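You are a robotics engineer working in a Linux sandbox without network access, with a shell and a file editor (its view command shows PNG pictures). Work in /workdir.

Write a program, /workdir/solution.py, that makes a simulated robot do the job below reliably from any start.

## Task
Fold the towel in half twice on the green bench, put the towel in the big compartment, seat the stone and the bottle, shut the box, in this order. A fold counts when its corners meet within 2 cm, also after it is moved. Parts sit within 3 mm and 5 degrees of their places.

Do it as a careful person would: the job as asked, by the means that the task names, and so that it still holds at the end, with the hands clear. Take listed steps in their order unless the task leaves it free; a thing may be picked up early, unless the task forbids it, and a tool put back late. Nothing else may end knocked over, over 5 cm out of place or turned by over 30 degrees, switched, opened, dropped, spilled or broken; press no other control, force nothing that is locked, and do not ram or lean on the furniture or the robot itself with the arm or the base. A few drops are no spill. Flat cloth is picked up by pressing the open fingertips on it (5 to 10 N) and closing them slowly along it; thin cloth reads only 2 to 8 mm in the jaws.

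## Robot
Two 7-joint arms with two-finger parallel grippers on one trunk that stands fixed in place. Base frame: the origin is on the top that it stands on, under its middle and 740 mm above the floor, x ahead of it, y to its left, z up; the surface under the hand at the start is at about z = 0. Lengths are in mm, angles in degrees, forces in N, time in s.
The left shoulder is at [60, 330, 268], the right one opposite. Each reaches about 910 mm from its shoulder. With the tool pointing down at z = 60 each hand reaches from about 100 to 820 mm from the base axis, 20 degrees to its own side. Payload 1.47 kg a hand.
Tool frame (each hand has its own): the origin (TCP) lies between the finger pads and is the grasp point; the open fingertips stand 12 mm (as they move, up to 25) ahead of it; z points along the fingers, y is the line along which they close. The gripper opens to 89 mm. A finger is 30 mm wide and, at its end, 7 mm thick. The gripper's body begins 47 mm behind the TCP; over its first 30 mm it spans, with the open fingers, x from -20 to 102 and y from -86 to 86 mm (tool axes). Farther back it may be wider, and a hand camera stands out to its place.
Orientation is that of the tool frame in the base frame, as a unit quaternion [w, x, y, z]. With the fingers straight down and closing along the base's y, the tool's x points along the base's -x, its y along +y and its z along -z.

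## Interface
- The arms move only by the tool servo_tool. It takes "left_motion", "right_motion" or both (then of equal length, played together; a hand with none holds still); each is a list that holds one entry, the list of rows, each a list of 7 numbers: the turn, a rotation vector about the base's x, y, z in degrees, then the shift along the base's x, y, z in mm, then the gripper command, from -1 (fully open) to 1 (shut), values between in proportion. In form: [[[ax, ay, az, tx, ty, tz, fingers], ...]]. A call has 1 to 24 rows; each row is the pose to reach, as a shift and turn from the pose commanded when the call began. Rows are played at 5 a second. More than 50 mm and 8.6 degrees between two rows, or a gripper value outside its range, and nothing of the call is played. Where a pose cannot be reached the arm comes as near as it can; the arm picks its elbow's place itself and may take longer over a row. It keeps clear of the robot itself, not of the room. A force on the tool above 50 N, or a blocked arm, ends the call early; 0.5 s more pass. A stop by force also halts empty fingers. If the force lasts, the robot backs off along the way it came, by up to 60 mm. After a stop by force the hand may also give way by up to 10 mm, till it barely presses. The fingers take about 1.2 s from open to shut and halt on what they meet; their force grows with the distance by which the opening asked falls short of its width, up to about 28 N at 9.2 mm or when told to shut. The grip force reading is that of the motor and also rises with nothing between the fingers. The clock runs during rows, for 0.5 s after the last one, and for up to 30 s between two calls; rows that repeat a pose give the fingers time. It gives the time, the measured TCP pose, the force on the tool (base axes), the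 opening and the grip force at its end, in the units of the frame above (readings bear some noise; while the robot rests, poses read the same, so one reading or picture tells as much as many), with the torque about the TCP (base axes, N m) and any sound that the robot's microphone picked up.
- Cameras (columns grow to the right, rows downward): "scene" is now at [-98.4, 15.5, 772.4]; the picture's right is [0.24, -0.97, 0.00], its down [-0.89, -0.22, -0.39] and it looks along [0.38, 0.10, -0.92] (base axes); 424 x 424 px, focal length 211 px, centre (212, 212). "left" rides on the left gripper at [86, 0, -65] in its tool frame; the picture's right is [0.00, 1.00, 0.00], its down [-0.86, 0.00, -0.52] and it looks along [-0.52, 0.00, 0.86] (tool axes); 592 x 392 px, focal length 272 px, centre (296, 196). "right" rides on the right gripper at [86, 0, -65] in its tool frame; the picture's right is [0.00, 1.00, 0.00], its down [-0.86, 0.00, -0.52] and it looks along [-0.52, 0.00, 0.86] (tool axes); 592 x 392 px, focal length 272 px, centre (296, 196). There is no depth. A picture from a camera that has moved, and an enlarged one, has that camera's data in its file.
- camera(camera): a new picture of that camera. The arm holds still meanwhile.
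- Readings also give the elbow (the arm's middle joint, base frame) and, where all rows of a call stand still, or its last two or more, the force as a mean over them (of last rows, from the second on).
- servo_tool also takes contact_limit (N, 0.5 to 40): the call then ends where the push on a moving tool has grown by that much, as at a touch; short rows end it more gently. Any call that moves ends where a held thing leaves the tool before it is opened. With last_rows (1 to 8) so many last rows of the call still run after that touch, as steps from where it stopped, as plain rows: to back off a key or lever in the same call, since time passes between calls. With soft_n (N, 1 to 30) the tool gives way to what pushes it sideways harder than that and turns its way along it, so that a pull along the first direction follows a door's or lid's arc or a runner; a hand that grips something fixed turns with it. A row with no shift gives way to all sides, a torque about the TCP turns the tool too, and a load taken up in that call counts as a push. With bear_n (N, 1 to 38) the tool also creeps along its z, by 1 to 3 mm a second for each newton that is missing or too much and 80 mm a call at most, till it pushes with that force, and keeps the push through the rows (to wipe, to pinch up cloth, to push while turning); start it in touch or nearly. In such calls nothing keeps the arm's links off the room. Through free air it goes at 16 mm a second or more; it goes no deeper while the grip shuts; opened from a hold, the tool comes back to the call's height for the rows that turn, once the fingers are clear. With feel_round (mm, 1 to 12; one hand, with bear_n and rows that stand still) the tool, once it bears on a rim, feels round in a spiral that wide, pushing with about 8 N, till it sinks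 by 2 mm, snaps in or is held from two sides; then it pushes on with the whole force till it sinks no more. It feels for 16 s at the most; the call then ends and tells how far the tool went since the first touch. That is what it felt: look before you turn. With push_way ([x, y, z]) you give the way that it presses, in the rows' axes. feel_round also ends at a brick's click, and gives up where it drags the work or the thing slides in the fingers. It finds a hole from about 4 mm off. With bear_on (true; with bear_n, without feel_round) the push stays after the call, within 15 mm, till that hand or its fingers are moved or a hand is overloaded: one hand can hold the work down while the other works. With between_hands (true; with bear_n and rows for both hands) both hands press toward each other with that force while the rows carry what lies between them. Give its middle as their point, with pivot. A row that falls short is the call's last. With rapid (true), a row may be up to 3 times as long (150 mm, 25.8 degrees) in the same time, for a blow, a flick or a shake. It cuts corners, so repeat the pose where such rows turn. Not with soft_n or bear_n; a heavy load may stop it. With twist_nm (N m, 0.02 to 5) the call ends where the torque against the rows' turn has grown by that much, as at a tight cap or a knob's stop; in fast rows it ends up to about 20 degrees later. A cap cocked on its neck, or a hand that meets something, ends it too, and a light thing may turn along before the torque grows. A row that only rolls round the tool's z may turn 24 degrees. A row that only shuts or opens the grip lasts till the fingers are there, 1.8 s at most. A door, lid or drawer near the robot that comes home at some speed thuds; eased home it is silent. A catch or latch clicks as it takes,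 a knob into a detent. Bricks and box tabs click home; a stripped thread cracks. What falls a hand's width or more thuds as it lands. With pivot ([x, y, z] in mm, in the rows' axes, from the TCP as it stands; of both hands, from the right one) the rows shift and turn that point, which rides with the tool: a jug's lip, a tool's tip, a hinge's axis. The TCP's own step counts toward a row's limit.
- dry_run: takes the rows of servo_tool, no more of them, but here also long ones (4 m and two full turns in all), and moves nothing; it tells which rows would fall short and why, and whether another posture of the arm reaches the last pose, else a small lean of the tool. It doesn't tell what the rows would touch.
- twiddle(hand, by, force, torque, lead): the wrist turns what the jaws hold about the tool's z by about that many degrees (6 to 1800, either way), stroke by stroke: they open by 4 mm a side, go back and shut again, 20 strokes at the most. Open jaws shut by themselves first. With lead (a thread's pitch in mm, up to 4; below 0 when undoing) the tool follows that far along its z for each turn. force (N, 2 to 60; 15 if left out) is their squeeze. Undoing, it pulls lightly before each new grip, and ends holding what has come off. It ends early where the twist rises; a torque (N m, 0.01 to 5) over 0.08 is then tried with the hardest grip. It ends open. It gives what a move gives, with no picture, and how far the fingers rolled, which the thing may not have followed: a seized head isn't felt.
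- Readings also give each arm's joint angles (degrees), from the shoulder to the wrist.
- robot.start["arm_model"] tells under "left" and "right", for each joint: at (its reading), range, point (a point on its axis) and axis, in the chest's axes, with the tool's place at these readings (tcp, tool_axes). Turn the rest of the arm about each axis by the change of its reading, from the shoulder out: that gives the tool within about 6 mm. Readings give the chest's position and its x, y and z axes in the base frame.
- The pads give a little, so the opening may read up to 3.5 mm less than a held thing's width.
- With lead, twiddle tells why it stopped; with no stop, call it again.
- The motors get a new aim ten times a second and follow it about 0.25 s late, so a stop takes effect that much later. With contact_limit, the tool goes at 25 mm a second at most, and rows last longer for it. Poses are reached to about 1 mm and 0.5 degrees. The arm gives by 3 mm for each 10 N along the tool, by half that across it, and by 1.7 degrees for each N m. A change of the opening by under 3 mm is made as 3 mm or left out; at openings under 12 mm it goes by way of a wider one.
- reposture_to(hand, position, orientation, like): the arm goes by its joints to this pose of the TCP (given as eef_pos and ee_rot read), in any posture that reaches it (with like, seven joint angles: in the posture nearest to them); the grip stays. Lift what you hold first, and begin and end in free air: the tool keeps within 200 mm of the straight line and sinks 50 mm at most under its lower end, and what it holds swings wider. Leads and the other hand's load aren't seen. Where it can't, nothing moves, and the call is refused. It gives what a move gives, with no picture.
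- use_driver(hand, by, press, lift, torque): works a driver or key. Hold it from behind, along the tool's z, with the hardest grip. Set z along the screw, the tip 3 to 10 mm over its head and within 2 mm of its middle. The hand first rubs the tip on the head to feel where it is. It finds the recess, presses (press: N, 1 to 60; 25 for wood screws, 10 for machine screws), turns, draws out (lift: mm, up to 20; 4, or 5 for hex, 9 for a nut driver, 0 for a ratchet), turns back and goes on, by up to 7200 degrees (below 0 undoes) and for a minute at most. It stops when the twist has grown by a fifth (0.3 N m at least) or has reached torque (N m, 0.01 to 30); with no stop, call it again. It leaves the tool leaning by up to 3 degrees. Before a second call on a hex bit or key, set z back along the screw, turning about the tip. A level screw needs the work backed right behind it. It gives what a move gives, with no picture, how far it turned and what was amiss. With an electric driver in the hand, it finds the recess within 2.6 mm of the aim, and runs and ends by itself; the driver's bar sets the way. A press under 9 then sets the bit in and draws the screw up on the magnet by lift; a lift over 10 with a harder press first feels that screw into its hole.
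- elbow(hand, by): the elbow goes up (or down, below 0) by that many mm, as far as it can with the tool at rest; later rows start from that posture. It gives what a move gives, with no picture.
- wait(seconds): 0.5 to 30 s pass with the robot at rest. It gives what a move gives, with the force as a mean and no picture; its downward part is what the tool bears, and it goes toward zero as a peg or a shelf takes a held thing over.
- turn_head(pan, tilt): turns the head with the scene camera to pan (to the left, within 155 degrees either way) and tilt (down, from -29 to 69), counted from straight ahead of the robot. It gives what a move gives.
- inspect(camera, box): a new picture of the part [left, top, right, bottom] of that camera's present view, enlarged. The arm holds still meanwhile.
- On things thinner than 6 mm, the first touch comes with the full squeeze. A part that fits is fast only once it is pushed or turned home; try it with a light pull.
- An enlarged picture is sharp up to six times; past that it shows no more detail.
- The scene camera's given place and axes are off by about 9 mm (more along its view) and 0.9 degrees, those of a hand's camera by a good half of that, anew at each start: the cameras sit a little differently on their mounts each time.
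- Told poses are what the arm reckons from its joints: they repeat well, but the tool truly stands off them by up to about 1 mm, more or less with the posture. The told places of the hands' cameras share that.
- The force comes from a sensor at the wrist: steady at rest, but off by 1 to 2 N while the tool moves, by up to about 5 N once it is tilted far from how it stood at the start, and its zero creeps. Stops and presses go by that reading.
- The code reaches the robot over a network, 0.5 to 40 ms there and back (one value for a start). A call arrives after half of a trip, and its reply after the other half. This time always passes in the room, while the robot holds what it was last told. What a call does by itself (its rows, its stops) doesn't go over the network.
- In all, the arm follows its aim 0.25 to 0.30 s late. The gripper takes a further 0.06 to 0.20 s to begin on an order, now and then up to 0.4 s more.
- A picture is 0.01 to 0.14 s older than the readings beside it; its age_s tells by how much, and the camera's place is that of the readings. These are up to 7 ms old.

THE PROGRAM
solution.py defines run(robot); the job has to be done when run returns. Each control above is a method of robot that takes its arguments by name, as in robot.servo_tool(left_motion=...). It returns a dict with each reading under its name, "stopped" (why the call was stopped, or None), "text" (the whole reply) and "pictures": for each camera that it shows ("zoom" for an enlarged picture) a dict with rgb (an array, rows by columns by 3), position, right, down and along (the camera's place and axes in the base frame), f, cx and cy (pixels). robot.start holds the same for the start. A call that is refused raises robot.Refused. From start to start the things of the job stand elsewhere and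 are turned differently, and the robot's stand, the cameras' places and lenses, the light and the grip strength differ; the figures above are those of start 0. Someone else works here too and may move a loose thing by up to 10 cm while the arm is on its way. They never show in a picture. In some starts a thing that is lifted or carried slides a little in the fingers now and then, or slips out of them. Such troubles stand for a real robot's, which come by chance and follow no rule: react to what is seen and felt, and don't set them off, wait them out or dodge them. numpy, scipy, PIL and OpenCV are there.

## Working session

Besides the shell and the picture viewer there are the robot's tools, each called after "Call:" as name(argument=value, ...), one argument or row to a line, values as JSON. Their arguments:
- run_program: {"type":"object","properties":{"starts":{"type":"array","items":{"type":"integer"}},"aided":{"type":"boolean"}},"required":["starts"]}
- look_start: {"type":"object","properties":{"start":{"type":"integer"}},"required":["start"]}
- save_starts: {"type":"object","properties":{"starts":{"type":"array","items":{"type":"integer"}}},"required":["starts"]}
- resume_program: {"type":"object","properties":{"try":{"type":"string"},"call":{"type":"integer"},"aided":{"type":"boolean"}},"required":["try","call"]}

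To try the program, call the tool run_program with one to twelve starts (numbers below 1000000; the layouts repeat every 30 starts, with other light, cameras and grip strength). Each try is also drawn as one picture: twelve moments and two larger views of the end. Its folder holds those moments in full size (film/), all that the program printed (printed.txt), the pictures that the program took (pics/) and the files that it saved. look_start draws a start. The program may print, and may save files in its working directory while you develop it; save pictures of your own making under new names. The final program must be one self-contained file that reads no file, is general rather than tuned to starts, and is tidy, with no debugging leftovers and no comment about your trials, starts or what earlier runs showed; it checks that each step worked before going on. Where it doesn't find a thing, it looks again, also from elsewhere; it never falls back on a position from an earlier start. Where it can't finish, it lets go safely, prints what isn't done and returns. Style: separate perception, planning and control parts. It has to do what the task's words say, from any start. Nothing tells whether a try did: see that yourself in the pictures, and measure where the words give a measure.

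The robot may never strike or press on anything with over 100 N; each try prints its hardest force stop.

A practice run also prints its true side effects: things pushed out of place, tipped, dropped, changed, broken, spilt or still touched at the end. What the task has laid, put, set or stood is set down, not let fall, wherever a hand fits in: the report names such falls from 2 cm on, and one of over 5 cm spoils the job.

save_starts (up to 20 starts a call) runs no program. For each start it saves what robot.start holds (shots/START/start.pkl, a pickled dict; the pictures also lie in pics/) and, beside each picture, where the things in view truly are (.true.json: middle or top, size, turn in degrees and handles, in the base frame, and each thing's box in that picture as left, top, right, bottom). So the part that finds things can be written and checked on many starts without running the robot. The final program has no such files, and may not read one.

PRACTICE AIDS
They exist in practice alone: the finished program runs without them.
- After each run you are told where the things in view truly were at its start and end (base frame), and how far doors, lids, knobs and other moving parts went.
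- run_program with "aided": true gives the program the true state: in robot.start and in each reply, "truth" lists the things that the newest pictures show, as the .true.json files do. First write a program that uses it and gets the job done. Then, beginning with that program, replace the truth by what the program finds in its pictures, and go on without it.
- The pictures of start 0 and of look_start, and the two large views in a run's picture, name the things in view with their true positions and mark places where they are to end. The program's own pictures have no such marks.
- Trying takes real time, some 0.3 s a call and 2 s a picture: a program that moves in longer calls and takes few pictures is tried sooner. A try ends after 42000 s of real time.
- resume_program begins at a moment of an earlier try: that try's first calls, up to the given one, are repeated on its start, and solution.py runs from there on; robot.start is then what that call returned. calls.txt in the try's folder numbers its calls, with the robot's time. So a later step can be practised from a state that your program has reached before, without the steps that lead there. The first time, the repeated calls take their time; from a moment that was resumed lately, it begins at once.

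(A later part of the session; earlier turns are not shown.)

View /workdir/dev/m.png

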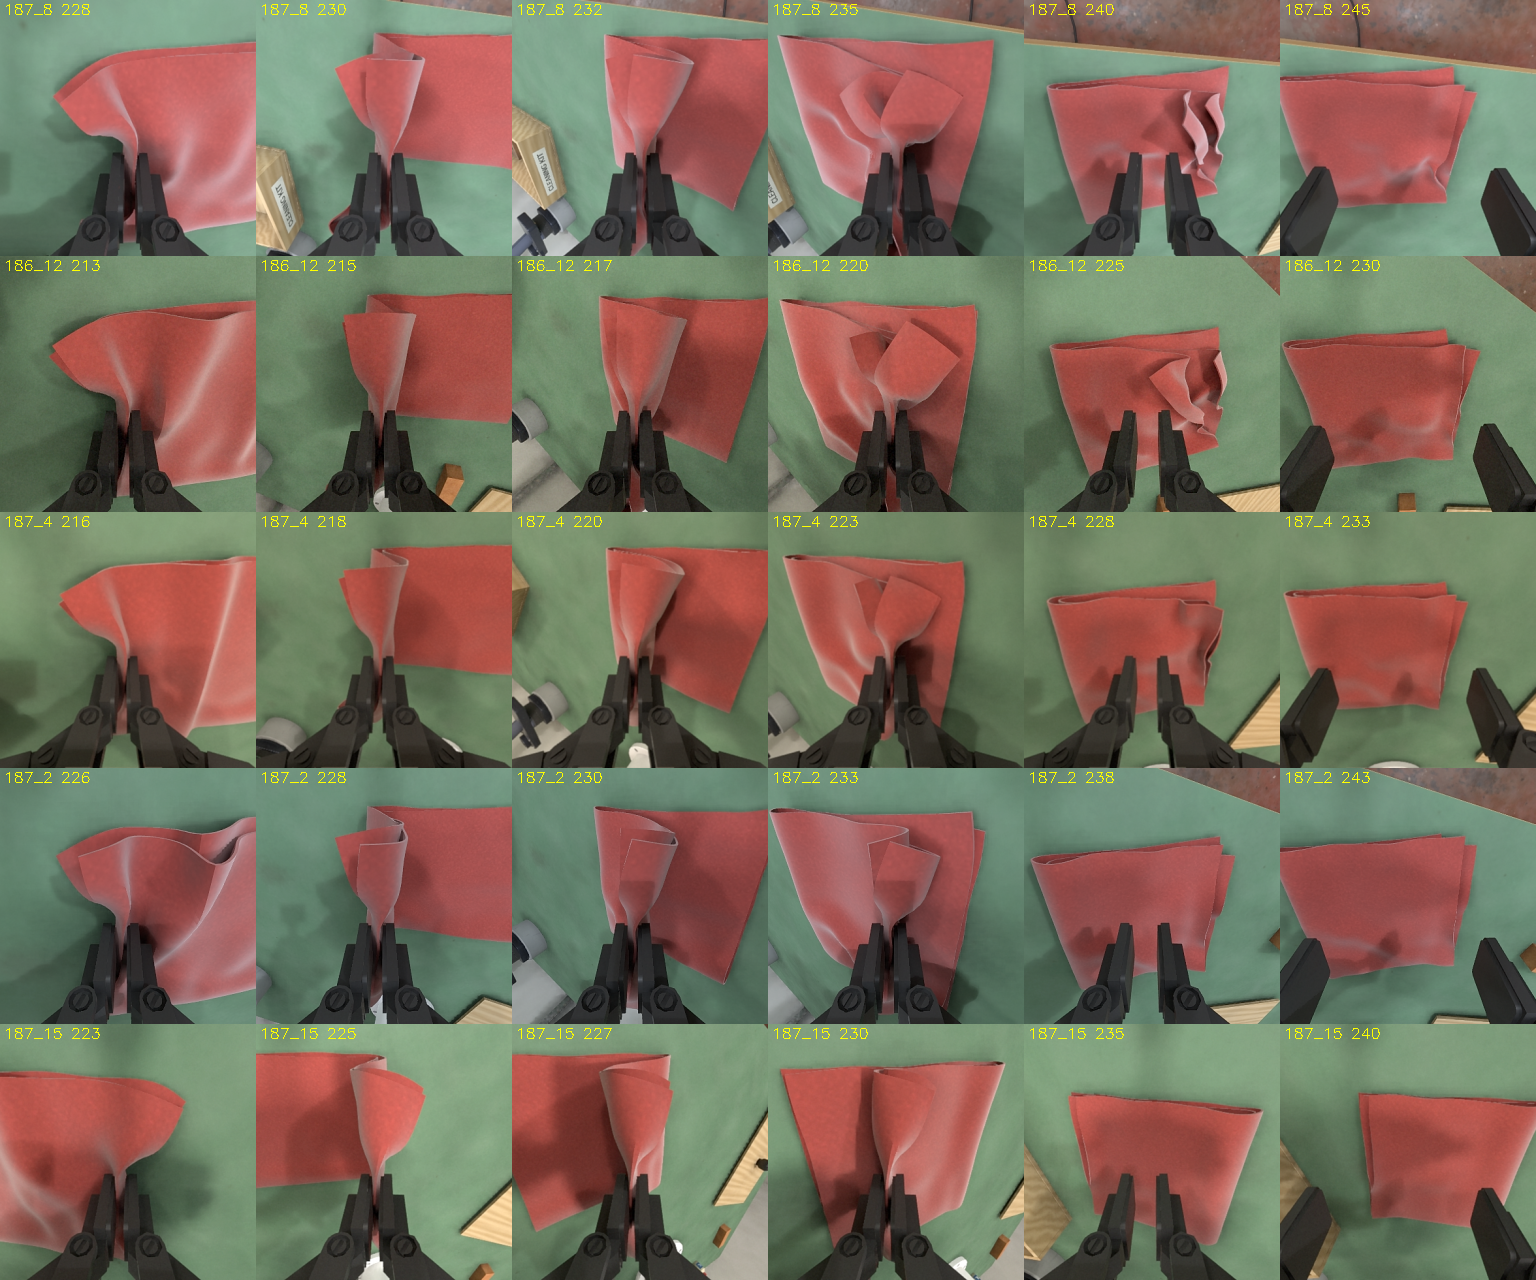

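```bash
cd /workdir && cat > dev/fp.py <<'E'
import sys,glob,re,pickle,numpy as np
sys.path.insert(0,'/workdir/dev'); from lib import *
np.set_printoptions(precision=0,suppress=True,linewidth=200)
for d in sorted(sum([glob.glob(f'/workdir/runs/{r}_start*') for r in sys.argv[1:]],[])):
    on=False; o=[]
    for l in open(d+'/log.txt'):
        m=re.search(r'\[(\d+) .*TOWEL (\w+).*?(\[\[.*\]\]) (\d+) (\d+)',l)
        if m and m[2]=='seen' and not on: c0=int(m[1])
        if 'COURSE' in l:
            on="'flip'" in l; hand=re.search("hand='(\w+)'",l)[1]; js=re.search("side=(-?1)",l)[1]; side=-1 if 'offsets=(-' in l else 1
            if on:
                o.append(f'{hand[0]}{js:>2} {side:>2}')
                def get(c):
                    v=pickle.load(open(f'{d}/v{c:03d}.pkl','rb')); p,a,w=v['tool'][hand]
                    return np.array([t for t in v['truth'] if t['name']=='towel'][0]['own_corners']),p+tip_length(w)*a[:,2],a
        if on and m and m[2]=='bitten':
            K0=get(c0)[0]; K,tip,a=get(int(m[1])); i=np.argsort(norm(K0-tip)); A,B=K0[i[:2]].mean(0),K0[i[2:]].mean(0); x=unit((B-A)*[1,1,0]); y=np.cross(UP,x)*side; M=np.array([x,y,UP]).T
            o.append(f'bite {(tip-A*[1,1,0])@M} far {((K-K0)[i[2:]].mean(0)@M)[:2]}')
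        if on and m and m[2]=='landed':
            K,tip,a=get(int(m[1])); B=K[i[2:]].mean(0)*[1,1,0]; o.append(f'land {(tip-B)@M} tilt {np.degrees(np.arcsin(a[:,2]@M[:,:2]))}')
        if on and m and m[2]=='wiped':
            K=get(int(m[1]))[0]; o.append(f'res {((K[i[:2]].mean(0)-K[i[2:]].mean(0))@M)[:2]} ={m[5]}'); on=False
    print(d.split('/')[-1].replace('start',''),*o)
E
python3 dev/build.py; python3 dev/fp.py 185 186 187 | tr -d .
```

```text
185_0 l 1 -1 bite [43 76  2] far [0 0] land [-40  70  17] tilt [-35   0] res [-10  -6] =16
185_10 r-1  1 bite [43 76  1] far [-0  1] land [-40  71  17] tilt [-35   0] res [-9 -2] =15
185_12 r 1 -1 bite [47 76  2] far [-0  1] land [-36  71  17] tilt [-35   0] res [29 11] =38
185_15 r 1 -1 bite [45 75  3] far [0 1] land [-36  71  16] tilt [-35   0] res [2 2] =12
185_16 r 1 -1 bite [46 71  2] far [0 0] land [-36  69  16] tilt [-34  -0] res [0 4] =17
185_2 r 1 -1 bite [46 73  2] far [-1  1] land [-37  69  16] tilt [-35   1] res [-2 -2] =16
185_3 r-1  1 bite [44 76  2] far [0 0] land [-37  69  16] tilt [-35   1] res [-5  1] =11
185_4 r-1  1 bite [44 72  2] far [0 0] land [-39  70  16] tilt [-35  -0] res [-6 -0] =13
185_5 r-1  1 bite [47 73  2] far [-2  0] land [-39  70  18] tilt [-35  -0] res [1 2] =11
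185_6 r-1  1 bite [43 73  2] far [2 1] land [-37  69  18] tilt [-35  -0] res [1 1] =9
185_7 l 1 -1 bite [42 77  1] far [0 0] land [-40  69  18] tilt [-35   0] res [ 3 -9] =14
185_8 r-1  1 bite [41 75  2] far [-1  0] land [-40  70  17] tilt [-35   0] res [-12  -3] =17
186_0 l 1 -1 bite [43 76  2] far [0 0] land [-40  71  18] tilt [-35  -0] res [-4  2] =10
186_10 r-1  1 bite [43 76  2] far [-1  0] land [-39  72  17] tilt [-35   0] res [-6 -1] =12
186_12 r 1 -1 bite [48 75  2] far [0 1] land [-35  74  17] tilt [-34   0] res [22 15] =38
186_15 r-1  1 bite [43 75  2] far [-1  1] land [-37  74  17] tilt [-35   0] res [-7 -4] =14
186_16 r-1  1 bite [44 76  2] far [5 0] land [-38  74  17] tilt [-35   0] res [-9  2] =14
186_2 r-1  1 bite [46 74  3] far [0 0] land [-39  72  18] tilt [-35   0] res [-1  3] =16
186_3 r 1 -1 bite [44 76  2] far [0 0] land [-38  71  19] tilt [-35   0] res [-2 -1] =14
186_4 r-1  1 bite [44 74  1] far [0 0] land [-40  73  17] tilt [-35   0] res [-5  1] =10
186_5
186_6 r-1  1 bite [46 73  2] far [0 0] land [-35  70  18] tilt [-35   0] res [-69  -7] =162
186_7 l 1 -1 bite [41 77  1] far [-1  1] land [-41  72  17] tilt [-35   0] res [ 6 -6] =11
186_8 r-1  1 bite [40 76  2] far [-1  1] land [-38  72  17] tilt [-35   0] res [-7 -4] =12
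187_0 l-1 -1 bite [41 76  2] far [-0  0] land [-41  73  17] tilt [-35   0] res [-6 -2] =13
187_10 r-1  1 bite [42 75  2] far [-0  0] land [-40  72  17] tilt [-35   0] res [-6 -4] =13
187_12 r 1 -1 bite [47 76  2] far [1 0] land [-35  74  17] tilt [-35  -0] res [-1  4] =15
187_14 r-1  1 bite [41 73  2] far [0 0] land [-38  73  17] tilt [-35  -0] res [-1  5] =10
187_15 r-1  1 bite [42 75  2] far [0 0] land [-39  73  17] tilt [-35   0] res [-7 -0] =14
187_16
187_2 r 1 -1 bite [48 75  2] far [-2  1] land [-35  74  17] tilt [-35   0] res [24  2] =34
187_3 r-1  1 bite [40 77  2] far [-0  1] land [-39  73  17] tilt [-35   0] res [-5  8] =24
187_4 r 1 -1 bite [47 75  2] far [-0  0] land [-32  73  16] tilt [-35   0] res [16 13] =29
187_6 r-1  1 bite [42 72  2] far [2 0] land [-35  68  18] tilt [-35   0] res [-0 -0] =16
187_7 l-1  1 bite [48 75  1] far [ 4 -0] land [-34  73  16] tilt [-35   0] res [7 4] =15
187_8 r 1 -1 bite [47 75  2] far [1 1] land [-35  74  16] tilt [-35   0] res [16 16] =31/workdir/dev/fp.py:10: SyntaxWarning: invalid escape sequence '\w'
  on="'flip'" in l; hand=re.search("hand='(\w+)'",l)[1]; js=re.search("side=(-?1)",l)[1]; side=-1 if 'offsets=(-' in l else 1
```

```bash
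cd /workdir && cat src/d_towel.py && sed -n '/^class Grid/,/^$/p;/^class Grid/,+28p' src/a_head.py src/b_view.py | uniq | head -60 && sed -n '/^class View/,/^def /p' src/b_view.py
```

```text
# ======================================================================================
# Perception: the towel
# ======================================================================================

def blurred(image, width):
    return cv2.GaussianBlur(image, (0, 0), float(width))


def grain_of(view, point):
    """The fine pattern that a view shows on things as far away as `point`, with the same contrast all over."""
    pixel = view.pixel_size(point)
    shade = np.log(view.rgb @ np.float32([1.0, 0.6, 0.0]) + 8)
    grain = blurred(shade, 0.7 / pixel) - blurred(shade, 2.5 / pixel)
    return grain / np.sqrt(blurred(grain ** 2, 2.0 / pixel) + 1e-6)


class Relief:
    """The height of what lies on a part of the bench: that at which the grain of several views agrees."""

    LEVELS = np.arange(-6.0, 56.0)

    def __init__(self, views, grid):
        self.grid = grid
        grains = [grain_of(view, at_height(grid.points.mean((0, 1)), 0.0)) for view in views]
        shown = ([grid.show(view, grain, level) for view, grain in zip(views, grains)] for level in self.LEVELS)
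        accord = np.array([np.mean([a * b for a, b in itertools.combinations(sheets, 2)], axis=0) for sheets in shown])
        bare = np.all([grid.show(view, view.material("bench"), 0.0) > 0.99 for view in views], axis=0)
        near, wide = (np.array([blurred(sheet, width / grid.cell) for sheet in accord]) for width in (3.0, 7.0))
        smooth = ndimage.gaussian_filter1d(near + ndimage.maximum_filter1d(wide, 5, axis=0), 0.8, axis=0)
        peak = smooth[1:-1].argmax(0) + 1
        below, best, above = (np.take_along_axis(smooth, peak[None] + step, 0)[0] for step in (-1, 0, 1))
        heights = self.LEVELS[peak] + np.clip((above - below) / np.maximum(4 * best - 2 * below - 2 * above, 1e-6), -1, 1)
        self.heights = ndimage.median_filter(heights, 5) - self._ground(accord, ndimage.binary_erosion(bare, iterations=6))

    def _ground(self, accord, bare):
        """The plane on which the bare bench seems to lie."""
        offsets = self.grid.points - self.grid.points.mean((0, 1))
        terms, sectors = at_height(offsets / 300, 1.0), heading(offsets) // 30
        patches = [patch for patch in (bare & (sectors == sector) for sector in range(-6, 6)) if patch.sum() > 300]
        profiles = [accord[:13, patch].mean(1) for patch in patches]
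        levels = [np.average(self.LEVELS[:13], weights=(profile - 0.6 * profile.max()).clip(1e-9)) for profile in profiles]
        rows = np.reshape([terms[patch].mean(0) for patch in patches], (-1, 3))
        return terms @ least_squares(lambda plane: np.r_[rows @ plane - levels, 0.2 * plane], np.zeros(3), loss="soft_l1", f_scale=0.4).x

    def at(self, points):
        return self.grid.read(self.heights, points)


def crossing(first, second):
    """Where the straight lines through two runs of points meet."""
    (a, u), (b, v) = ((points.mean(0), np.linalg.svd(points - points.mean(0))[2][0]) for points in (first, second))
    return a + u * np.linalg.lstsq(np.stack([u, -v], 1), b - a, rcond=None)[0][0]


@dataclass
class Corner:
    """A corner of the towel's outline; `merit` is near 1 if it is shaped like one of the cloth's own, lying flat."""
    index: int
    point: np.ndarray
    inward: float
    spread: float
    merit: float

    @property
    def frame(self):
        return np.r_[self.point, self.inward]


class Towel:
    """The towel as some views show it from above. Its outline runs anticlockwise with a point every millimetre."""

    def __init__(self, views, bench):
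        self.views = views
        grid = Grid(bench.centre, np.ptp(bench.corners(), axis=0) / 2, 1.25)
        bare, cover = (np.any([grid.show(view, view.material(name), 1.5) > 0.5 for view in views], axis=0) for name in ("bench", "towel"))
        cover = ndimage.binary_opening(cover & ~bare & (bench.distance(grid.points) < -8), iterations=2)
        contours = cv2.findContours(ndimage.binary_dilation(cover).astype(np.uint8), cv2.RETR_EXTERNAL, cv2.CHAIN_APPROX_NONE)[0]
        self.area = max(map(cv2.contourArea, contours), default=0.0) * grid.cell ** 2
        if self.area < 3000:
            raise Trouble("the towel is not in view")
        points = ndimage.gaussian_filter1d(grid.place(max(contours, key=cv2.contourArea)[::-1, 0]), 1.5, axis=0, mode="wrap")
        lengths = np.r_[0, np.cumsum(norm(np.diff(points, axis=0)))]
        self.outline = np.stack([np.interp(np.arange(0, lengths[-1]), lengths, values) for values in points.T], -1)
        self.prism = bounding_rect(self.outline, 50.0)
        self.free = grid.read(bare, self.outline - 4 * direction(self.inward(np.arange(len(self.outline)), 4))) > 0.5

    @cached_property
    def relief(self):
        low, high = self.outline.min(0), self.outline.max(0)
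        return Relief(self.views[:3], Grid((low + high) / 2, (high - low) / 2 + 40, 1.1))

    def at(self, index):
        return self.outline[np.asarray(index, int) % len(self.outline)]

    def inward(self, index, reach=15):
        return heading(left_of(self.at(index + reach) - self.at(index - reach)))

    def depth_inside(self, point):
        return cv2.pointPolygonTest(self.outline.astype(np.float32), tuple(map(float, point[:2])), True)

    def thinness(self, frame):
        """Near 1 if the cloth round a frame is a single layer on the bench."""
        patch = Rect(frame[:2], frame[2], (22.0, 26.0)).lattice(4)
        return 1 / (1 + (max(np.percentile(self.relief.at(patch), 60) - 2.5, 0.0) / 3.5) ** 2)

    def bend(self, index, reach):
        return wrap(self.inward(index + reach // 2 + 2, reach // 2) - self.inward(index - reach // 2 - 2, reach // 2))

    def straight_run(self, index, way):
        """How far the outline runs straight from a corner on, forwards (way 1) or backwards (-1)."""
        for length in range(20, 320, 5):
            points = self.at(index + way * np.arange(5, length))
            if np.abs((points - points[0]) @ left_of(unit(points[-1] - points[0]))).max() > 1.5 + length / 50:
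                break
        return length - 5

    def smooth_run(self, index, way):
        """How far the outline runs from a corner on before it has a kink, as where an edge dives under a fold."""
        lengths = np.arange(25, 320)
        return int(lengths[(np.abs(self.bend(index + way * lengths, 10)) > 33) | (lengths == 319)][0])

    @cached_property
    def corners(self):
        bends = self.bend(np.arange(len(self.outline)), 16)
        corners = []
        for index in np.flatnonzero((bends > 45) & (bends == ndimage.maximum_filter1d(bends, 31, mode="wrap"))):
            runs = [self.straight_run(index, way) for way in (-1, 1)]
            legs = [self.at(index + way * np.arange(5, min(run, 45))) for way, run in zip((-1, 1), runs)]
            point, ways = crossing(*legs), [unit(leg[-1] - leg[0]) for leg in legs]
            angle = np.degrees(np.arccos(ways[0] @ ways[1]))
            faults = [(angle - 90) / (14 if angle > 90 else 40), max(norm(point - self.at(index)) - 3, 0) / 6,
                      *(max(1 - run / 50, 0) for run in runs), 3 * (1 - self.free.take(index + np.arange(-30, 31), mode="wrap").mean())]
            corners.append(Corner(index, point, heading(sum(ways)), angle, 1 / (1 + np.square(faults).sum())))
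        return sorted(corners, key=lambda corner: -corner.merit)

    def corner_near(self, point, inward, reach):
        """The corner that lies near a point and opens about that way, or None."""
        return next((corner for corner in self.corners if corner.merit > 0.1
                     and norm(corner.point - point) < reach and abs(wrap(corner.inward - inward)) < 30), None)

    def seen_from(self, frame):
        return Rect(frame[:2], frame[2], (0, 0)).inward(self.outline)

    def edge_ahead(self, frame, lane):
        """How far ahead of a frame the cloth begins, within `lane` to either side; negative if the frame lies on it."""
        ahead, aside = self.seen_from(frame).T
        facing = np.abs(wrap(self.inward(np.arange(len(ahead)), 6) - frame[2])) < 50
        chosen = self.free & facing & (np.abs(aside) < lane)
        if chosen.sum() < 8:
            raise Trouble("an edge of the towel is not where it should be")
        return np.median(ahead[chosen])

    def square_corner(self, guess):
        """The frame at which two edges would meet; like the `guess`, it faces into the cloth between them."""
        ahead = [self.edge_ahead(placed(placed(guess, 0.0, 0.0, 45 * side), 0.0, -40.0 * side), 25.0) for side in (1, -1)]
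        return placed(guess, (ahead[0] + ahead[1]) / np.sqrt(2), (ahead[0] - ahead[1]) / np.sqrt(2))

    def is_seen_by(self, view):
        """Whether a later view still shows the outline where it was."""
        shift = 8 * direction(self.inward(np.arange(len(self.outline))))
        inner, outer = (view.project(at_height(self.outline + side * shift, 1.5)) for side in (1, -1))
        towel, bench = view.material("towel"), view.material("bench")
        right, wrong = view.sample(towel, inner) * view.sample(bench, outer), view.sample(bench, inner)
        return right @ self.free + 10 > 0.7 * wrong @ self.free


class HemGauge:
    """Tells from views of a hand's side how deep a hem runs between its nearly shut fingers."""

    def __init__(self, view, tool):
        """Finds the near fingertip, as a grey block with cloth on three sides; `fit` is near 1 if it is clearly seen."""
        pattern = np.ones((49, 18), np.float32)
        pattern[6:43, 6:] = -1
        fits = cv2.matchTemplate(self._cloth(view, tool), pattern / pattern.size, cv2.TM_CCORR)[:, 10:30]
        self.row, self.column = np.add(np.unravel_index(fits.argmax(), fits.shape), (43, 16))
        self.fit = fits.max()

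    @staticmethod
    def _cloth(view, tool):
        """The plane between the fingers in millimetres, from ahead of their tips backwards: 1 for cloth, -1 for grey."""
        ahead, aside = np.meshgrid(np.arange(50.0, -45.0, -1), np.arange(-50.0, 45.0))
        pixels = view.project(tool.outward(np.stack([aside, 0 * aside, ahead], -1)))
        return np.clip(6 * (view.sample(view.colours[..., 0], pixels) - 0.52), -1, 1)

    def depth(self, view, tool):
        """How much of the far finger the cloth hides."""
        strip = self._cloth(view, tool)[self.row + 3:self.row + 12, self.column:].mean(0)
        return float(np.r_[0, np.cumsum(strip)].argmax())
class Grid:
    """Square cells on a level plane, for looking at the bench from straight above."""

    def __init__(self, centre, half_size, cell):
        self.cell = cell
        self.origin = np.asarray(centre, float)[:2] - half_size
        counts = np.ceil(2 * np.broadcast_to(half_size, 2) / cell).astype(int) + 1
        self.points = self.place(np.stack(np.meshgrid(np.arange(counts[0]), np.arange(counts[1])), -1))

    def place(self, cells):
        return self.origin + np.asarray(cells, float) * self.cell

    def cells(self, points):
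        return (np.asarray(points, float)[..., :2] - self.origin) / self.cell

    def show(self, view, image, z, outside=0.0):
        return view.sample(image, view.project(at_height(self.points, z)), outside)

    def read(self, image, points, outside=0.0):
        cells = self.cells(points)
        return ndimage.map_coordinates(np.asarray(image, float), [cells[..., 1], cells[..., 0]], order=1, cval=outside)
class View:
    """One picture with its camera. `mount` corrects the told camera pose: a shift and a turn in its own axes."""

    def __init__(self, picture, mount, bench_tint=None):
        self.rgb = np.asarray(picture["rgb"], np.float32)
        self.linear = self.rgb ** 2 / 255
        self.greenness = self.linear[..., 1] - self.linear[..., 0]
        self.focal = float(picture["f"])
        self.middle = np.array([picture["cx"], picture["cy"]], float) - 0.5
        axes = np.array([picture["right"], picture["down"], picture["along"]], float).T
        self.told = Pose(np.array(picture["position"], float), Rotation.from_matrix(axes).as_matrix())
        self.pose = self.told.then(Pose(mount[:3], turn_matrix(mount[3:])))
        logs = np.log(cv2.GaussianBlur(self.rgb, (0, 0), 0.6) + 4.0)
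        colours = np.stack([logs[..., 0] - logs[..., 1], logs[..., 1] - logs[..., 2], logs.mean(-1)], -1)
        self.bench_tint = self._bench_tint(colours, bench_tint)
        self.colours = colours - self.bench_tint

    @staticmethod
    def _bench_tint(colours, earlier):
        green = (colours[..., 0] < -0.15) & (colours[..., 1] > 0.08) & (colours[..., 1] < 0.45) & (colours[..., 2] > 3.5)
        if green.mean() > 0.03:
            return np.median(colours[green], axis=0)
        return np.array([-0.28, 0.27, 4.6], np.float32) if earlier is None else earlier

    def mounted(self, mount):
        view = copy.copy(self)
        view.pose = self.told.then(Pose(mount[:3], turn_matrix(mount[3:])))
        return view

    def project(self, points):
        local = self.pose.inward(points)
        depth = np.where(local[..., 2:] > 1.0, local[..., 2:], 1e-3)
        return self.middle + self.focal * local[..., :2] / depth

    def rays(self, pixels):
        flat = (np.asarray(pixels, float) - self.middle) / self.focal
        return unit(np.concatenate([flat, np.ones(flat.shape[:-1] + (1,))], -1) @ self.pose.axes.T)

    def on_plane(self, pixels, z):
        rays = self.rays(pixels)
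        return self.pose.point + rays * (z - self.pose.point[2]) / np.minimum(rays[..., 2:], -1e-3)

    def holds(self, pixels, border=1.0):
        size = np.array(self.rgb.shape[1::-1]) - 1
        return ((pixels >= border) & (pixels <= size - border)).all(-1)

    def sample(self, image, pixels, outside=0.0):
        pixels = np.clip(pixels, -1e4, 1e4).astype(np.float32)
        sheet = pixels.reshape(-1, pixels.shape[-2], 2)
        values = cv2.remap(np.asarray(image, np.float32), sheet, None, cv2.INTER_LINEAR,
                           borderMode=cv2.BORDER_CONSTANT, borderValue=(outside,) * 3)
        return values.reshape(pixels.shape[:-1] + np.shape(image)[2:])

    def pixel_size(self, point):
        return self.pose.inward(point)[..., 2] / self.focal

    def material(self, name):
        """Mask of a material, told by its colour against that of the bench top."""
        red, yellow, light = np.moveaxis(self.colours, -1, 0)
        if name == "bench":
            return (red < 0.14) & (np.abs(yellow) < 0.2)
        if name == "towel":
            return (red > 0.42) & (yellow < -0.04 + 0.1 * (red - 0.9).clip(0)) & (light > -1.7)
        if name == "wood":
            return (red > 0.3) & (red < 0.62) & (yellow > -0.02) & (light > -1.0)
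        if name == "stone":
            return (red > 0.58) & (yellow > 0.09) & (light > -1.2)
        if name == "dark":
            return (light < -0.75) & (red > 0.1) & (red < 0.7)
        if name == "finger":
            return ndimage.binary_opening((red > 0.1) & (red < 0.45) & (light < -0.3), iterations=3)
        if name == "grey":
            return (red > 0.14) & (red < 0.42) & (yellow < -0.1)
        return (red > 0.14) & (red < 0.44) & (yellow < 0.03) & (light > -0.1)


class Grid:
    """Square cells on a level plane, for looking at the bench from straight above."""

    def __init__(self, centre, half_size, cell):
        self.cell = cell
        self.origin = np.asarray(centre, float)[:2] - half_size
        counts = np.ceil(2 * np.broadcast_to(half_size, 2) / cell).astype(int) + 1
        self.points = self.place(np.stack(np.meshgrid(np.arange(counts[0]), np.arange(counts[1])), -1))

    def place(self, cells):
        return self.origin + np.asarray(cells, float) * self.cell

    def cells(self, points):
        return (np.asarray(points, float)[..., :2] - self.origin) / self.cell

    def show(self, view, image, z, outside=0.0):
        return view.sample(image, view.project(at_height(self.points, z)), outside)

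    def read(self, image, points, outside=0.0):
        cells = self.cells(points)
        return ndimage.map_coordinates(np.asarray(image, float), [cells[..., 1], cells[..., 0]], order=1, cval=outside)
```

```bash
cd /workdir && sed -i 's/re.search("hand=/re.search(r"hand=/' dev/fp.py && cat dev/views.py && cat > dev/pe.py <<'E'
import sys,glob,re,pickle,numpy as np
sys.path.insert(0,'/workdir/dev'); from lib import *
np.set_printoptions(precision=1,suppress=True,linewidth=200)
for d in sorted(sum([glob.glob(f'/workdir/runs/{r}_start*') for r in sys.argv[1:]],[])):
    on=False; o=[]
    calls=sorted(int(f[-7:-4]) for f in glob.glob(d+'/v*.pkl'))
    def get(c):
        v=pickle.load(open(f'{d}/v{c:03d}.pkl','rb'))
        return np.array([t for t in v['truth'] if t['name']=='towel'][0]['own_corners']),View(v['pic'],v['mount']),v
    for l in open(d+'/log.txt'):
        m=re.search(r'\[(\d+) .*TOWEL (\w+).*?(\[\[.*\]\]) (\d+) (\d+)',l)
        if m and m[2]=='seen' and not on: c0=int(m[1])
        if 'COURSE' in l:
            on="'flip'" in l; hand=re.search(r"hand='(\w+)'",l)[1]; js=re.search("side=(-?1)",l)[1]; side=-1 if 'offsets=(-' in l else 1
        if on and m and m[2]=='landed':
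            o.append(f'{hand[0]}{js:>2} {side:>2}'); on=False
            S=pickle.load(open(f'{d}/s{c0:03d}.pkl','rb')); bench=Rect(**S['bench'])
            cs=[c for c in calls if c0<c<=int(m[1])]
            K0=get(c0)[0]; tip=get(cs[-5])[2]['tool'][hand][0]; i=np.argsort(norm(K0-tip)); A,B=K0[i[:2]].mean(0),K0[i[2:]].mean(0); x=unit((B-A)[:2]); M=np.array([x,left_of(x)*side]).T
            def err(T,K,end):
                P=K[i[2:] if end else i[:2],:2]@M; P=np.array([P[:,0].max() if end else P[:,0].min(),P[:,1].min()])
                g=np.r_[M@P,heading(x)+side*(135 if end else 45)]
                c=T.corner_near(g[:2],g[2],20)
                try: s=T.square_corner(g)[:2]@M-P
                except Trouble: s=None
                return f'{c and c.point@M-P}{s}'
            T=Towel([get(c)[1] for c in S['views']],bench); o+=['scan',len(S['views']),err(T,K0,0),err(T,K0,1)]
            for n,c,e in (('touch',cs[-5],0),('mid',cs[-2],1),('land',cs[-1],1)):
                K,V,_=get(c); o+=[n,err(Towel([V],bench),K,e)]
    print(d.split('/')[-1].replace('start',''),re.sub(r'\[ +','[',re.sub(' +',' ',' '.join(map(str,o)))))
E
python3 dev/pe.py 187
```

```text
from truth import *
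import pickle,glob,sys,os
np.set_printoptions(precision=2,suppress=True,linewidth=200)
def load(f):
    d=pickle.load(open(f,'rb')); v=View(d['pic'],d['mount']); v.d=d
    v.truth={t['name']:t for t in d['truth'] or []}
    v.tool={h:Pose(np.array(p),np.array(a)) for h,(p,a,w) in d['tool'].items()}; v.width={h:w for h,(p,a,w) in d['tool'].items()}
    v.cam=d['cam']; v.file=f
    return v
def run_views(r):
    return [load(f) for f in sorted(glob.glob(f'/workdir/runs/{r}/v*.pkl'))]
def true_thing(v,n):
    t=v.truth.get(NAMES[n])
    return t and Thing(n,standing(t['centre'],t['yaw'],t['centre'][2]-t['size'][2]/2))
def save(ims,cols=3,out='/workdir/dev/m.png'):
    h=max(i.shape[0] for i in ims); w=max(i.shape[1] for i in ims)
    ims=[np.pad(i,((0,h-i.shape[0]),(0,w-i.shape[1]),(0,0))) for i in ims]
    while len(ims)%cols: ims.append(np.zeros_like(ims[0]))
    cv2.imwrite(out,np.vstack([np.hstack(ims[i:i+cols]) for i in range(0,len(ims),cols)])[...,::-1])
187_0 l-1 -1 scan 6 [-5.9 -2.9][-6.2 0.8] [0.9 -0.4][2.1 0.8] touch [-1.3 -16.8][-4.3 -5. ] mid [0.4 -0.3][0.4 -0.5] land [0.8 16.1]None
187_10 r-1 1 scan 4 [-4.5 1.4][-5.7 2.5] [1.6 -0.6][2.3 0.7] touch [-3.4 1. ][-4.4 2.9] mid [-0.1 -0.6][-0. -0.2] land [0.6 -0. ][0.4 -0.4]
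187_12 r 1 -1 scan 4 [-1.3 0. ][-1.9 0.6] [2.7 -1.2][6.2 2.1] touch [-1.3 -0.1][-1.5 0.1] mid [3. -1.1][5. 1.3] land [2.6 -1.1][4.6 1.5]
187_14 r-1 1 scan 4 [-0.6 -1. ][-1.5 -2.2] [4.2 0.7][4.5 1.7] touch [-1.7 0.9][-2. -2.3] mid [0.3 -0. ][1. 2.4] land [2.7 2.1][1.3 0.4]
187_15 r-1 1 scan 4 [-3. -2.4][-4.6 0.8] [3.2 -0.4][3.3 0.7] touch [-1.7 -2.1][-3.1 0.9] mid [1.5 -0.8][1.2 -0.3] land [1.4 -0.9][1.7 -0.5]
187_16 
187_2 r 1 -1 scan 4 [-3.6 -1.9][-2.8 -1.7] [2.2 -2.8][3.5 -0.4] touch [-1.3 -0.7][-0.6 -0.5] mid [-2. -0.5][1.6 2.5] land [-4.1 -0.1][2.1 3.1]
187_3 r-1 1 scan 4 [-3.4 1.8][-6.1 3.1] [2.4 0.4][2.3 2.1] touch [-3.5 0.6][-5.7 2.1] mid [1.5 -0.7][0.7 0.2] land [0.6 0.4][0.6 0.6]
187_4 r 1 -1 scan 4 [-3.3 -2.3][-2.8 -0.6] [2.4 0.2][5.6 0.9] touch [-2.2 -1.6][-1.4 0.5] mid [2.2 -0.6][5. 0.1] land [3.2 -0.1][5. 1.3]
187_6 r-1 1 scan 7 [-1.4 8.6][-1. -0.5] None[6.1 2.4] touch [-0.2 7.9][-0. -0.8] mid None[4.3 1.3] land None[3.1 1.3]
187_7 l-1 1 scan 6 [-2.4 -1. ][-2.1 -0.5] [2.2 -0.3][5.9 0.9] touch [-0.7 -0.5][-0.2 0.1] mid [2.2 1.2][5.4 2.1] land [2. 0.][4.7 0.9]
187_8 r 1 -1 scan 6 [-2.3 -2.1][-1.8 -0.3] [6.4 11.2][8.1 3.7] touch [-1. -0.5][-1.1 0.4] mid [2.9 2.4][4.1 1.5] land [2.3 2.4][3.8 1.4]
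```

```bash
cd /workdir && cat > dev/ortho.py <<'E'
import sys,glob,re,pickle,numpy as np
sys.path.insert(0,'/workdir/dev'); from lib import *
ims=[]
for r in sys.argv[2:]:
    d='/workdir/runs/'+r
    c0=[int(l[1:].split()[0]) for l in open(d+'/log.txt') if 'TOWEL seen '+sys.argv[1] in l][0]
    S=pickle.load(open(f'{d}/s{c0:03d}.pkl','rb')); v=pickle.load(open(f"{d}/v{S['views'][2]:03d}.pkl",'rb')); V=View(v['pic'],v['mount']); st=S['stroke'][1]
    K=np.array([t for t in v['truth'] if t['name']=='towel'][0]['own_corners'])
    R=Rect(st[:2],st[2],(0,0)); y,x=np.meshgrid(np.arange(180,-180,-.7),np.arange(180,-30,-.7))
    im=V.sample(V.rgb,V.project(at_height(R.outward(np.stack([x,y],-1)),2.))).clip(0,255).astype(np.uint8)[...,::-1].copy()
    for i,k in enumerate(R.inward(K)): p=(int((180-k[1])/.7),int((180-k[0])/.7)); cv2.circle(im,p,2,(0,255,255)); cv2.putText(im,str(i),(p[0]-5,p[1]+(30 if K[i,2]<1.5 else 16)),0,.45,(0,255,255))
    cv2.putText(im,r,(3,14),0,.5,(0,255,255)); ims.append(im)
ims+=[0*ims[0]]*(-len(ims)%3)
cv2.imwrite('/workdir/dev/m.png',np.vstack([np.hstack(ims[i:i+3]) for i in range(0,len(ims),3)]))
E
python3 dev/ortho.py halve 187_start8 187_start4 187_start2 186_start12 185_start12 187_start7 187_start15 187_start0 187_start10
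```

```text
(no output)
```

View /workdir/dev/m.png

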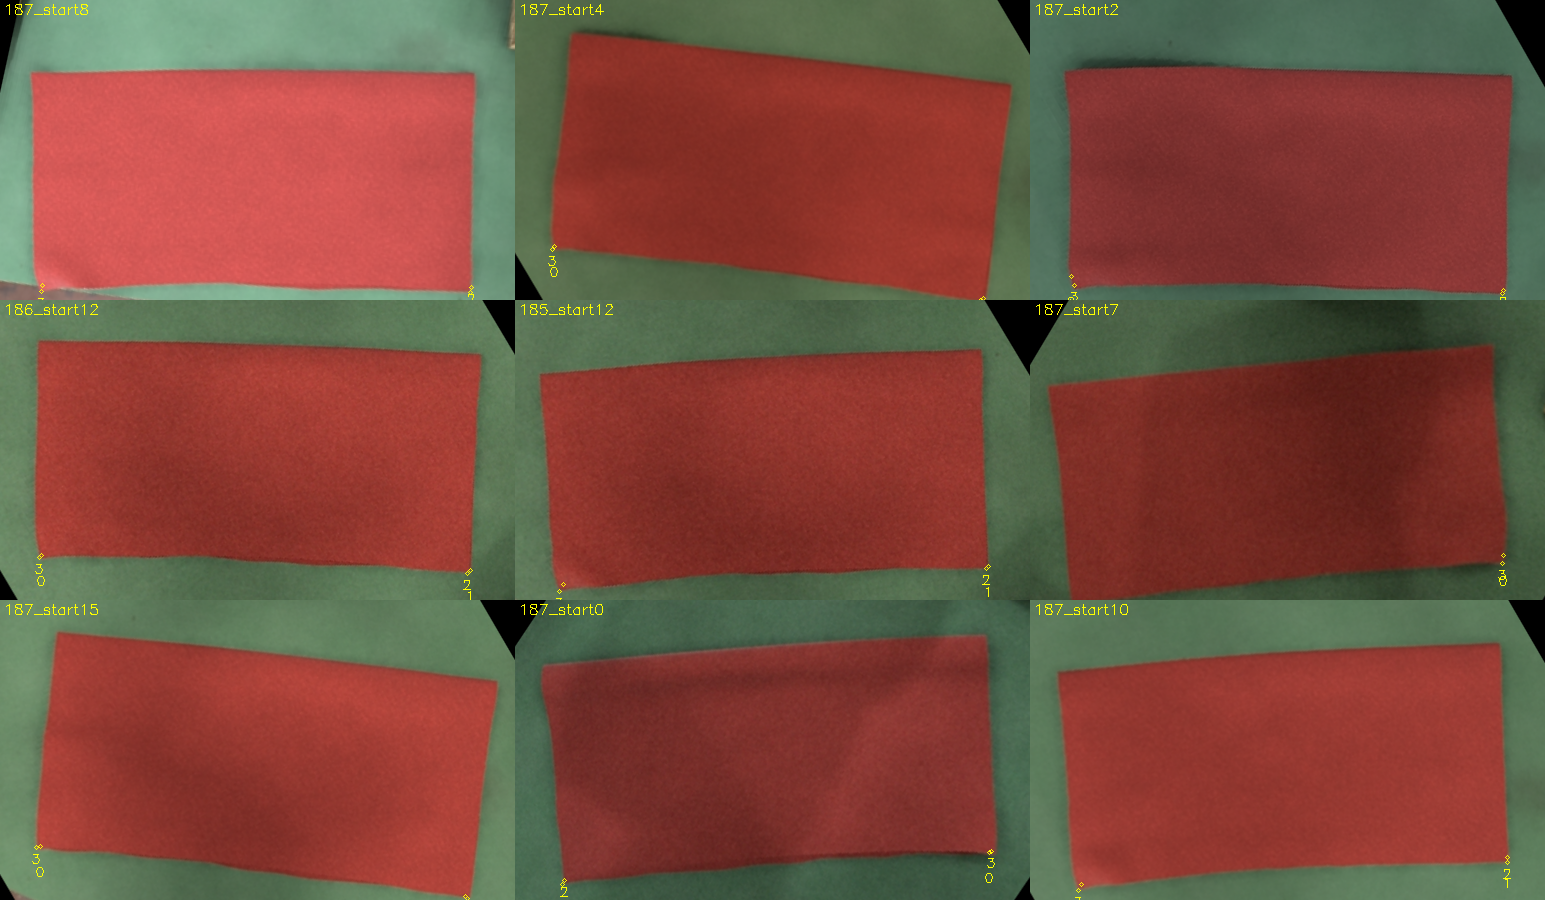

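```bash
cd /workdir && for s in 0 2 3 4 6 7 8 10 12 14 15; do echo -n "$s "; grep -h "COURSE.*stow" runs/187_start$s/log.txt | sed -E 's/.*hand=(.......).*side=([-0-9]*).*\]\] /\1 \2 /' | tr '\n' ' '; grep -h "BOX\|\] Z " runs/187_start$s/log.txt | cut -d']' -f2- | tr '\n' ' '; echo; done; python3 dev/fs.py bitten:-1,carried,released,dragged,wiped2,patted 187_start0 187_start6 187_start10 187_start12 187_start15; sed -n 1,251p src/a_head.py | grep -v '^$' | sed -n '10,200p'
```

```text
0 'right' 1 [ 253.8 -162.8 -486.9]  BOX [0. 0.]  Z 13.02  BOX [0. 0.]  BOX [ 0. -1.]  BOX [ 0. -1.] 
2 'right' -1 [ 328.2  191.  -285.6]  BOX [0. 0.]  Z 13.12  BOX [ 0. 13.]  BOX [ 0. 14.]  BOX [ 0. 13.] 
3 'left', -1 [251.7  52.1 254.4]  BOX [0. 0.]  Z 13.42  BOX [ -6. -10.]  BOX [ -6. -11.] 
4 'right' -1 [ 274.   176.7 -312.3]  BOX [0. 0.]  Z 13.42  BOX [ 5. 13.]  BOX [ 5. 14.]  BOX [ 5. 14.] 
6 'right' -1 [193.  124.3  17.9]  BOX [-4. -1.]  Z 12.52  BOX [11.  1.]  BOX [13.  1.]  BOX [13.  1.] 
7 'right' -1 [ 282.7 -271.   230.9]  BOX [0. 0.]  Z 13.62  BOX [-11.  -9.]  BOX [-12.  -9.]  BOX [-12.  -9.] 
8 'right' -1 [187.7  89.4 -83.7]  BOX [0. 0.]  Z 12.72  BOX [  5. -11.]  BOX [  6. -16.]  BOX [  6. -16.] 
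10 'right' 1 [220.8 153.3 250.3]  BOX [0. 0.]  Z 12.92  BOX [ -8. -10.]  BOX [-10. -13.]  BOX [-10. -13.] 
12 'right' -1 [ 310.5  157.4 -108.4]  BOX [0. 0.]  Z 13.22  BOX [ -1. -13.]  BOX [ -1. -18.]  BOX [ -1. -18.] 
14 'right' -1 [ 344.1 -381.6  232.2]  BOX [0. 0.]  Z 13.62  BOX [0. 0.]  BOX [0. 0.]  BOX [0. 0.] 
15 'right' -1 [244.1 143.3  37.9]  BOX [0. 0.]  Z 13.12  BOX [12.  5.]  BOX [14.  6.]  BOX [14.  6.] 
from dataclasses import dataclass, field, replace
from functools import cached_property
import cv2
import numpy as np
from scipy import ndimage
from scipy.optimize import least_squares
from scipy.spatial.transform import Rotation
HANDS = ("left", "right")
SIDES = {"left": 1, "right": -1}
UP = np.array([0.0, 0.0, 1.0])
FULL_OPENING = 89.0
class Trouble(Exception):
    """A step did not work out; the caller may look again and retry."""
# ======================================================================================
# Geometry shared by all parts
# ======================================================================================
def other(hand):
    return HANDS[hand == "left"]
def unit(vector):
    vector = np.asarray(vector, float)
    return vector / np.maximum(np.linalg.norm(vector, axis=-1, keepdims=True), 1e-9)
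def norm(vector):
    return np.linalg.norm(vector, axis=-1)
def heading(vector):
    vector = np.asarray(vector, float)
    return np.degrees(np.arctan2(vector[..., 1], vector[..., 0]))
def direction(angle):
    angle = np.radians(angle)
    return np.stack([np.cos(angle), np.sin(angle)], -1)
def left_of(vector):
    vector = np.asarray(vector, float)
    return np.stack([-vector[..., 1], vector[..., 0]], -1)
def wrap(angle, period=360.0):
    return (angle + period / 2) % period - period / 2
def at_height(xy, z):
    xy = np.asarray(xy, float)[..., :2]
    return np.concatenate([xy, np.broadcast_to(z, xy.shape[:-1])[..., None]], -1)
def placed(frames, along, across=0.0, turned=0.0):
    """The frames that lie ahead of and to the left of the given ones. A frame on the bench is (x, y, facing)."""
    ahead = direction(frames[..., 2])
    return np.concatenate([frames[..., :2] + along * ahead + across * left_of(ahead), frames[..., 2:3] + turned], -1)
def moved(frame, origin, goals):
    """Where a frame gets to if it goes along with one that moves from `origin` to `goals`."""
    return placed(goals, *Rect(origin[:2], origin[2], (0, 0)).inward(frame), frame[2] - origin[2])
def turn(axis, angle):
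    """Rotation matrices about the axis 0, 1 or 2, for one angle or an array of angles."""
    angle = np.radians(angle)
    i, j = (axis + 1) % 3, (axis + 2) % 3
    matrix = np.zeros(np.shape(angle) + (3, 3))
    matrix[..., axis, axis] = 1.0
    matrix[..., i, i] = matrix[..., j, j] = np.cos(angle)
    matrix[..., j, i] = np.sin(angle)
    matrix[..., i, j] = -matrix[..., j, i]
    return matrix
def turn_vector(matrix):
    return Rotation.from_matrix(matrix).as_rotvec(degrees=True)
def turn_matrix(vector):
    return Rotation.from_rotvec(vector, degrees=True).as_matrix()
FINGERS_DOWN = np.diag([-1.0, 1.0, -1.0])
def tool_axes(yaw, pitch=0.0, roll=0.0):
    """Fingers down with the camera on the side opposite to `yaw`; a positive pitch leans the wrist that way too."""
    return turn(2, yaw) @ turn(0, roll) @ turn(1, pitch) @ FINGERS_DOWN
def tip_length(opening):
    """How far the fingertips stand ahead of the tool's origin; the fingers swing on links of 55 mm."""
    return np.sqrt(55.0 ** 2 - (opening / 2 - 9.0) ** 2) - 30.0
@dataclass
class Pose:
    point: np.ndarray
    axes: np.ndarray
    def shifted(self, shift):
        return Pose(self.point + shift, self.axes)
    def at(self, z):
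        return Pose(at_height(self.point, z), self.axes)
    def outward(self, local):
        return self.point + np.asarray(local, float) @ self.axes.T
    def inward(self, points):
        return (np.asarray(points, float) - self.point) @ self.axes
    def then(self, local):
        return Pose(self.point + (self.axes @ local.point[..., None])[..., 0], self.axes @ local.axes)
    def __getitem__(self, index):
        return Pose(self.point[index], self.axes[index])
    def inverse(self):
        return Pose(-self.point @ self.axes, self.axes.T)
@dataclass
class Rect:
    """An upright prism on the bench: a rectangle with its first side along `yaw`, grown all round by `rim`."""
    centre: np.ndarray
    yaw: float
    size: tuple
    height: float = 0.0
    rim: float = 0.0
    def outward(self, local):
        local = np.asarray(local, float)
        along = direction(self.yaw)
        return self.centre + local[..., :1] * along + local[..., 1:2] * left_of(along)
    def inward(self, points):
        along = direction(self.yaw)
        return (np.asarray(points, float)[..., :2] - self.centre) @ np.stack([along, left_of(along)], 1)
    def corners(self):
        return self.outward(np.array([[1, 1], [-1, 1], [-1, -1], [1, -1]]) * (np.array(self.size) / 2 + self.rim))
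    def lattice(self, spacing):
        steps = [np.linspace(-side / 2, side / 2, int(side / spacing) + 2) for side in self.size]
        return self.outward(np.stack(np.meshgrid(*steps), -1).reshape(-1, 2))
    def distance(self, points):
        """Signed distance from the outline, negative inside."""
        along, across = np.moveaxis(np.abs(self.inward(points)) - np.array(self.size) / 2, -1, 0)
        return np.sqrt(along.clip(0) ** 2 + across.clip(0) ** 2) + np.maximum(along, across).clip(max=0) - self.rim
def disc(centre, radius, height=0.0):
    return Rect(np.asarray(centre, float)[:2], 0.0, (0.0, 0.0), height, radius)
def bounding_rect(points, height=0.0):
    centre, size, yaw = cv2.minAreaRect(np.asarray(points, np.float32)[:, :2].copy())
    if size[0] < size[1]:
        size, yaw = size[::-1], yaw + 90
    return Rect(np.array(centre), yaw, size, height)
def cuboid(length, width, low, high):
    return np.array(list(itertools.product((-length / 2, length / 2), (-width / 2, width / 2), (low, high))))
def drum(radius, low, high):
    return np.concatenate([at_height(radius * direction(np.arange(0, 360, 15)), z) for z in (low, high)])
# ======================================================================================
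# The things of the job and the fixed parts of the robot
# ======================================================================================
BOTTLE_BODY, BOTTLE_CAP = drum(13.9, 0, 30.5), drum(6.9, 35, 44.3)
HULLS = {"box": cuboid(202, 264, 0, 62), "shut box": cuboid(202, 264, 0, 67), "lid": cuboid(202, 264, 6, 11),
         "stone": cuboid(75, 25, 0, 25), "bottle": np.r_[BOTTLE_BODY, BOTTLE_CAP]}
KNOB = drum(15, 11, 39)
BOX_WALL, BOX_FLOOR, INSERT_TOP = 7.0, 6.0, 20.0
COMPARTMENT = Rect(np.array([0.0, -31.0]), 0.0, (188.0, 188.0))
SEATS = {"stone": (37.6, 88.15, 8.0), "bottle": (-50.05, 89.9, 8.0), "lid": (0.0, 0.0, 56.0)}
POCKETS = {"stone": cuboid(76.6, 26.4, 12, 12) + SEATS["stone"], "bottle": drum(14.8, 12, 12) + SEATS["bottle"]}
TOWEL_SIDE = 300.0
SHOULDER = {"left": np.array([60.0, 330.0, 268.0]), "right": np.array([60.0, -330.0, 268.0])}
FEET = [disc((x, side * 330), radius, height) for x, radius, height in ((60, 63, 14), (60, 50, 268), (-15, 25, 60))
        for side in (1, -1)] + [disc((0, 0), 46, 100)]
@dataclass
class Thing:
    """A rigid thing; its pose is that of the middle of its underside."""
    name: str
    pose: Pose
    @property
    def upright(self):
        return self.pose.axes[2, 2] > 0.9
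    @property
    def yaw(self):
        return float(heading(self.pose.axes[:, 0 if self.upright else 2]))
    @property
    def prism(self):
        points = self.pose.outward(np.r_[HULLS[self.name], KNOB] if self.name == "lid" else HULLS[self.name])
        return bounding_rect(points, points[:, 2].max())
    @property
    def centre(self):
        return self.prism.centre
    @property
    def floor(self):
        """The height of what it rests on."""
        return self.pose.point[2] - (0.0 if self.upright else 14.0)
    @property
    def skin(self):
        """Points all over its top and its underside."""
        low = self.pose.outward(HULLS[self.name])[:, 2].min()
        return np.concatenate([at_height(self.prism.lattice(45), z) for z in (low, self.prism.height)])
def standing(xy, yaw, z=0.0):
    return Pose(at_height(xy, z), turn(2, yaw))
def lying(xy, yaw, z=0.0):
    """The pose of the bottle on its side, with its middle over `xy` and its cap towards `yaw`."""
    return Pose(at_height(xy - 22.5 * direction(yaw), z + 14.0), turn(2, yaw) @ turn(1, 90))
```

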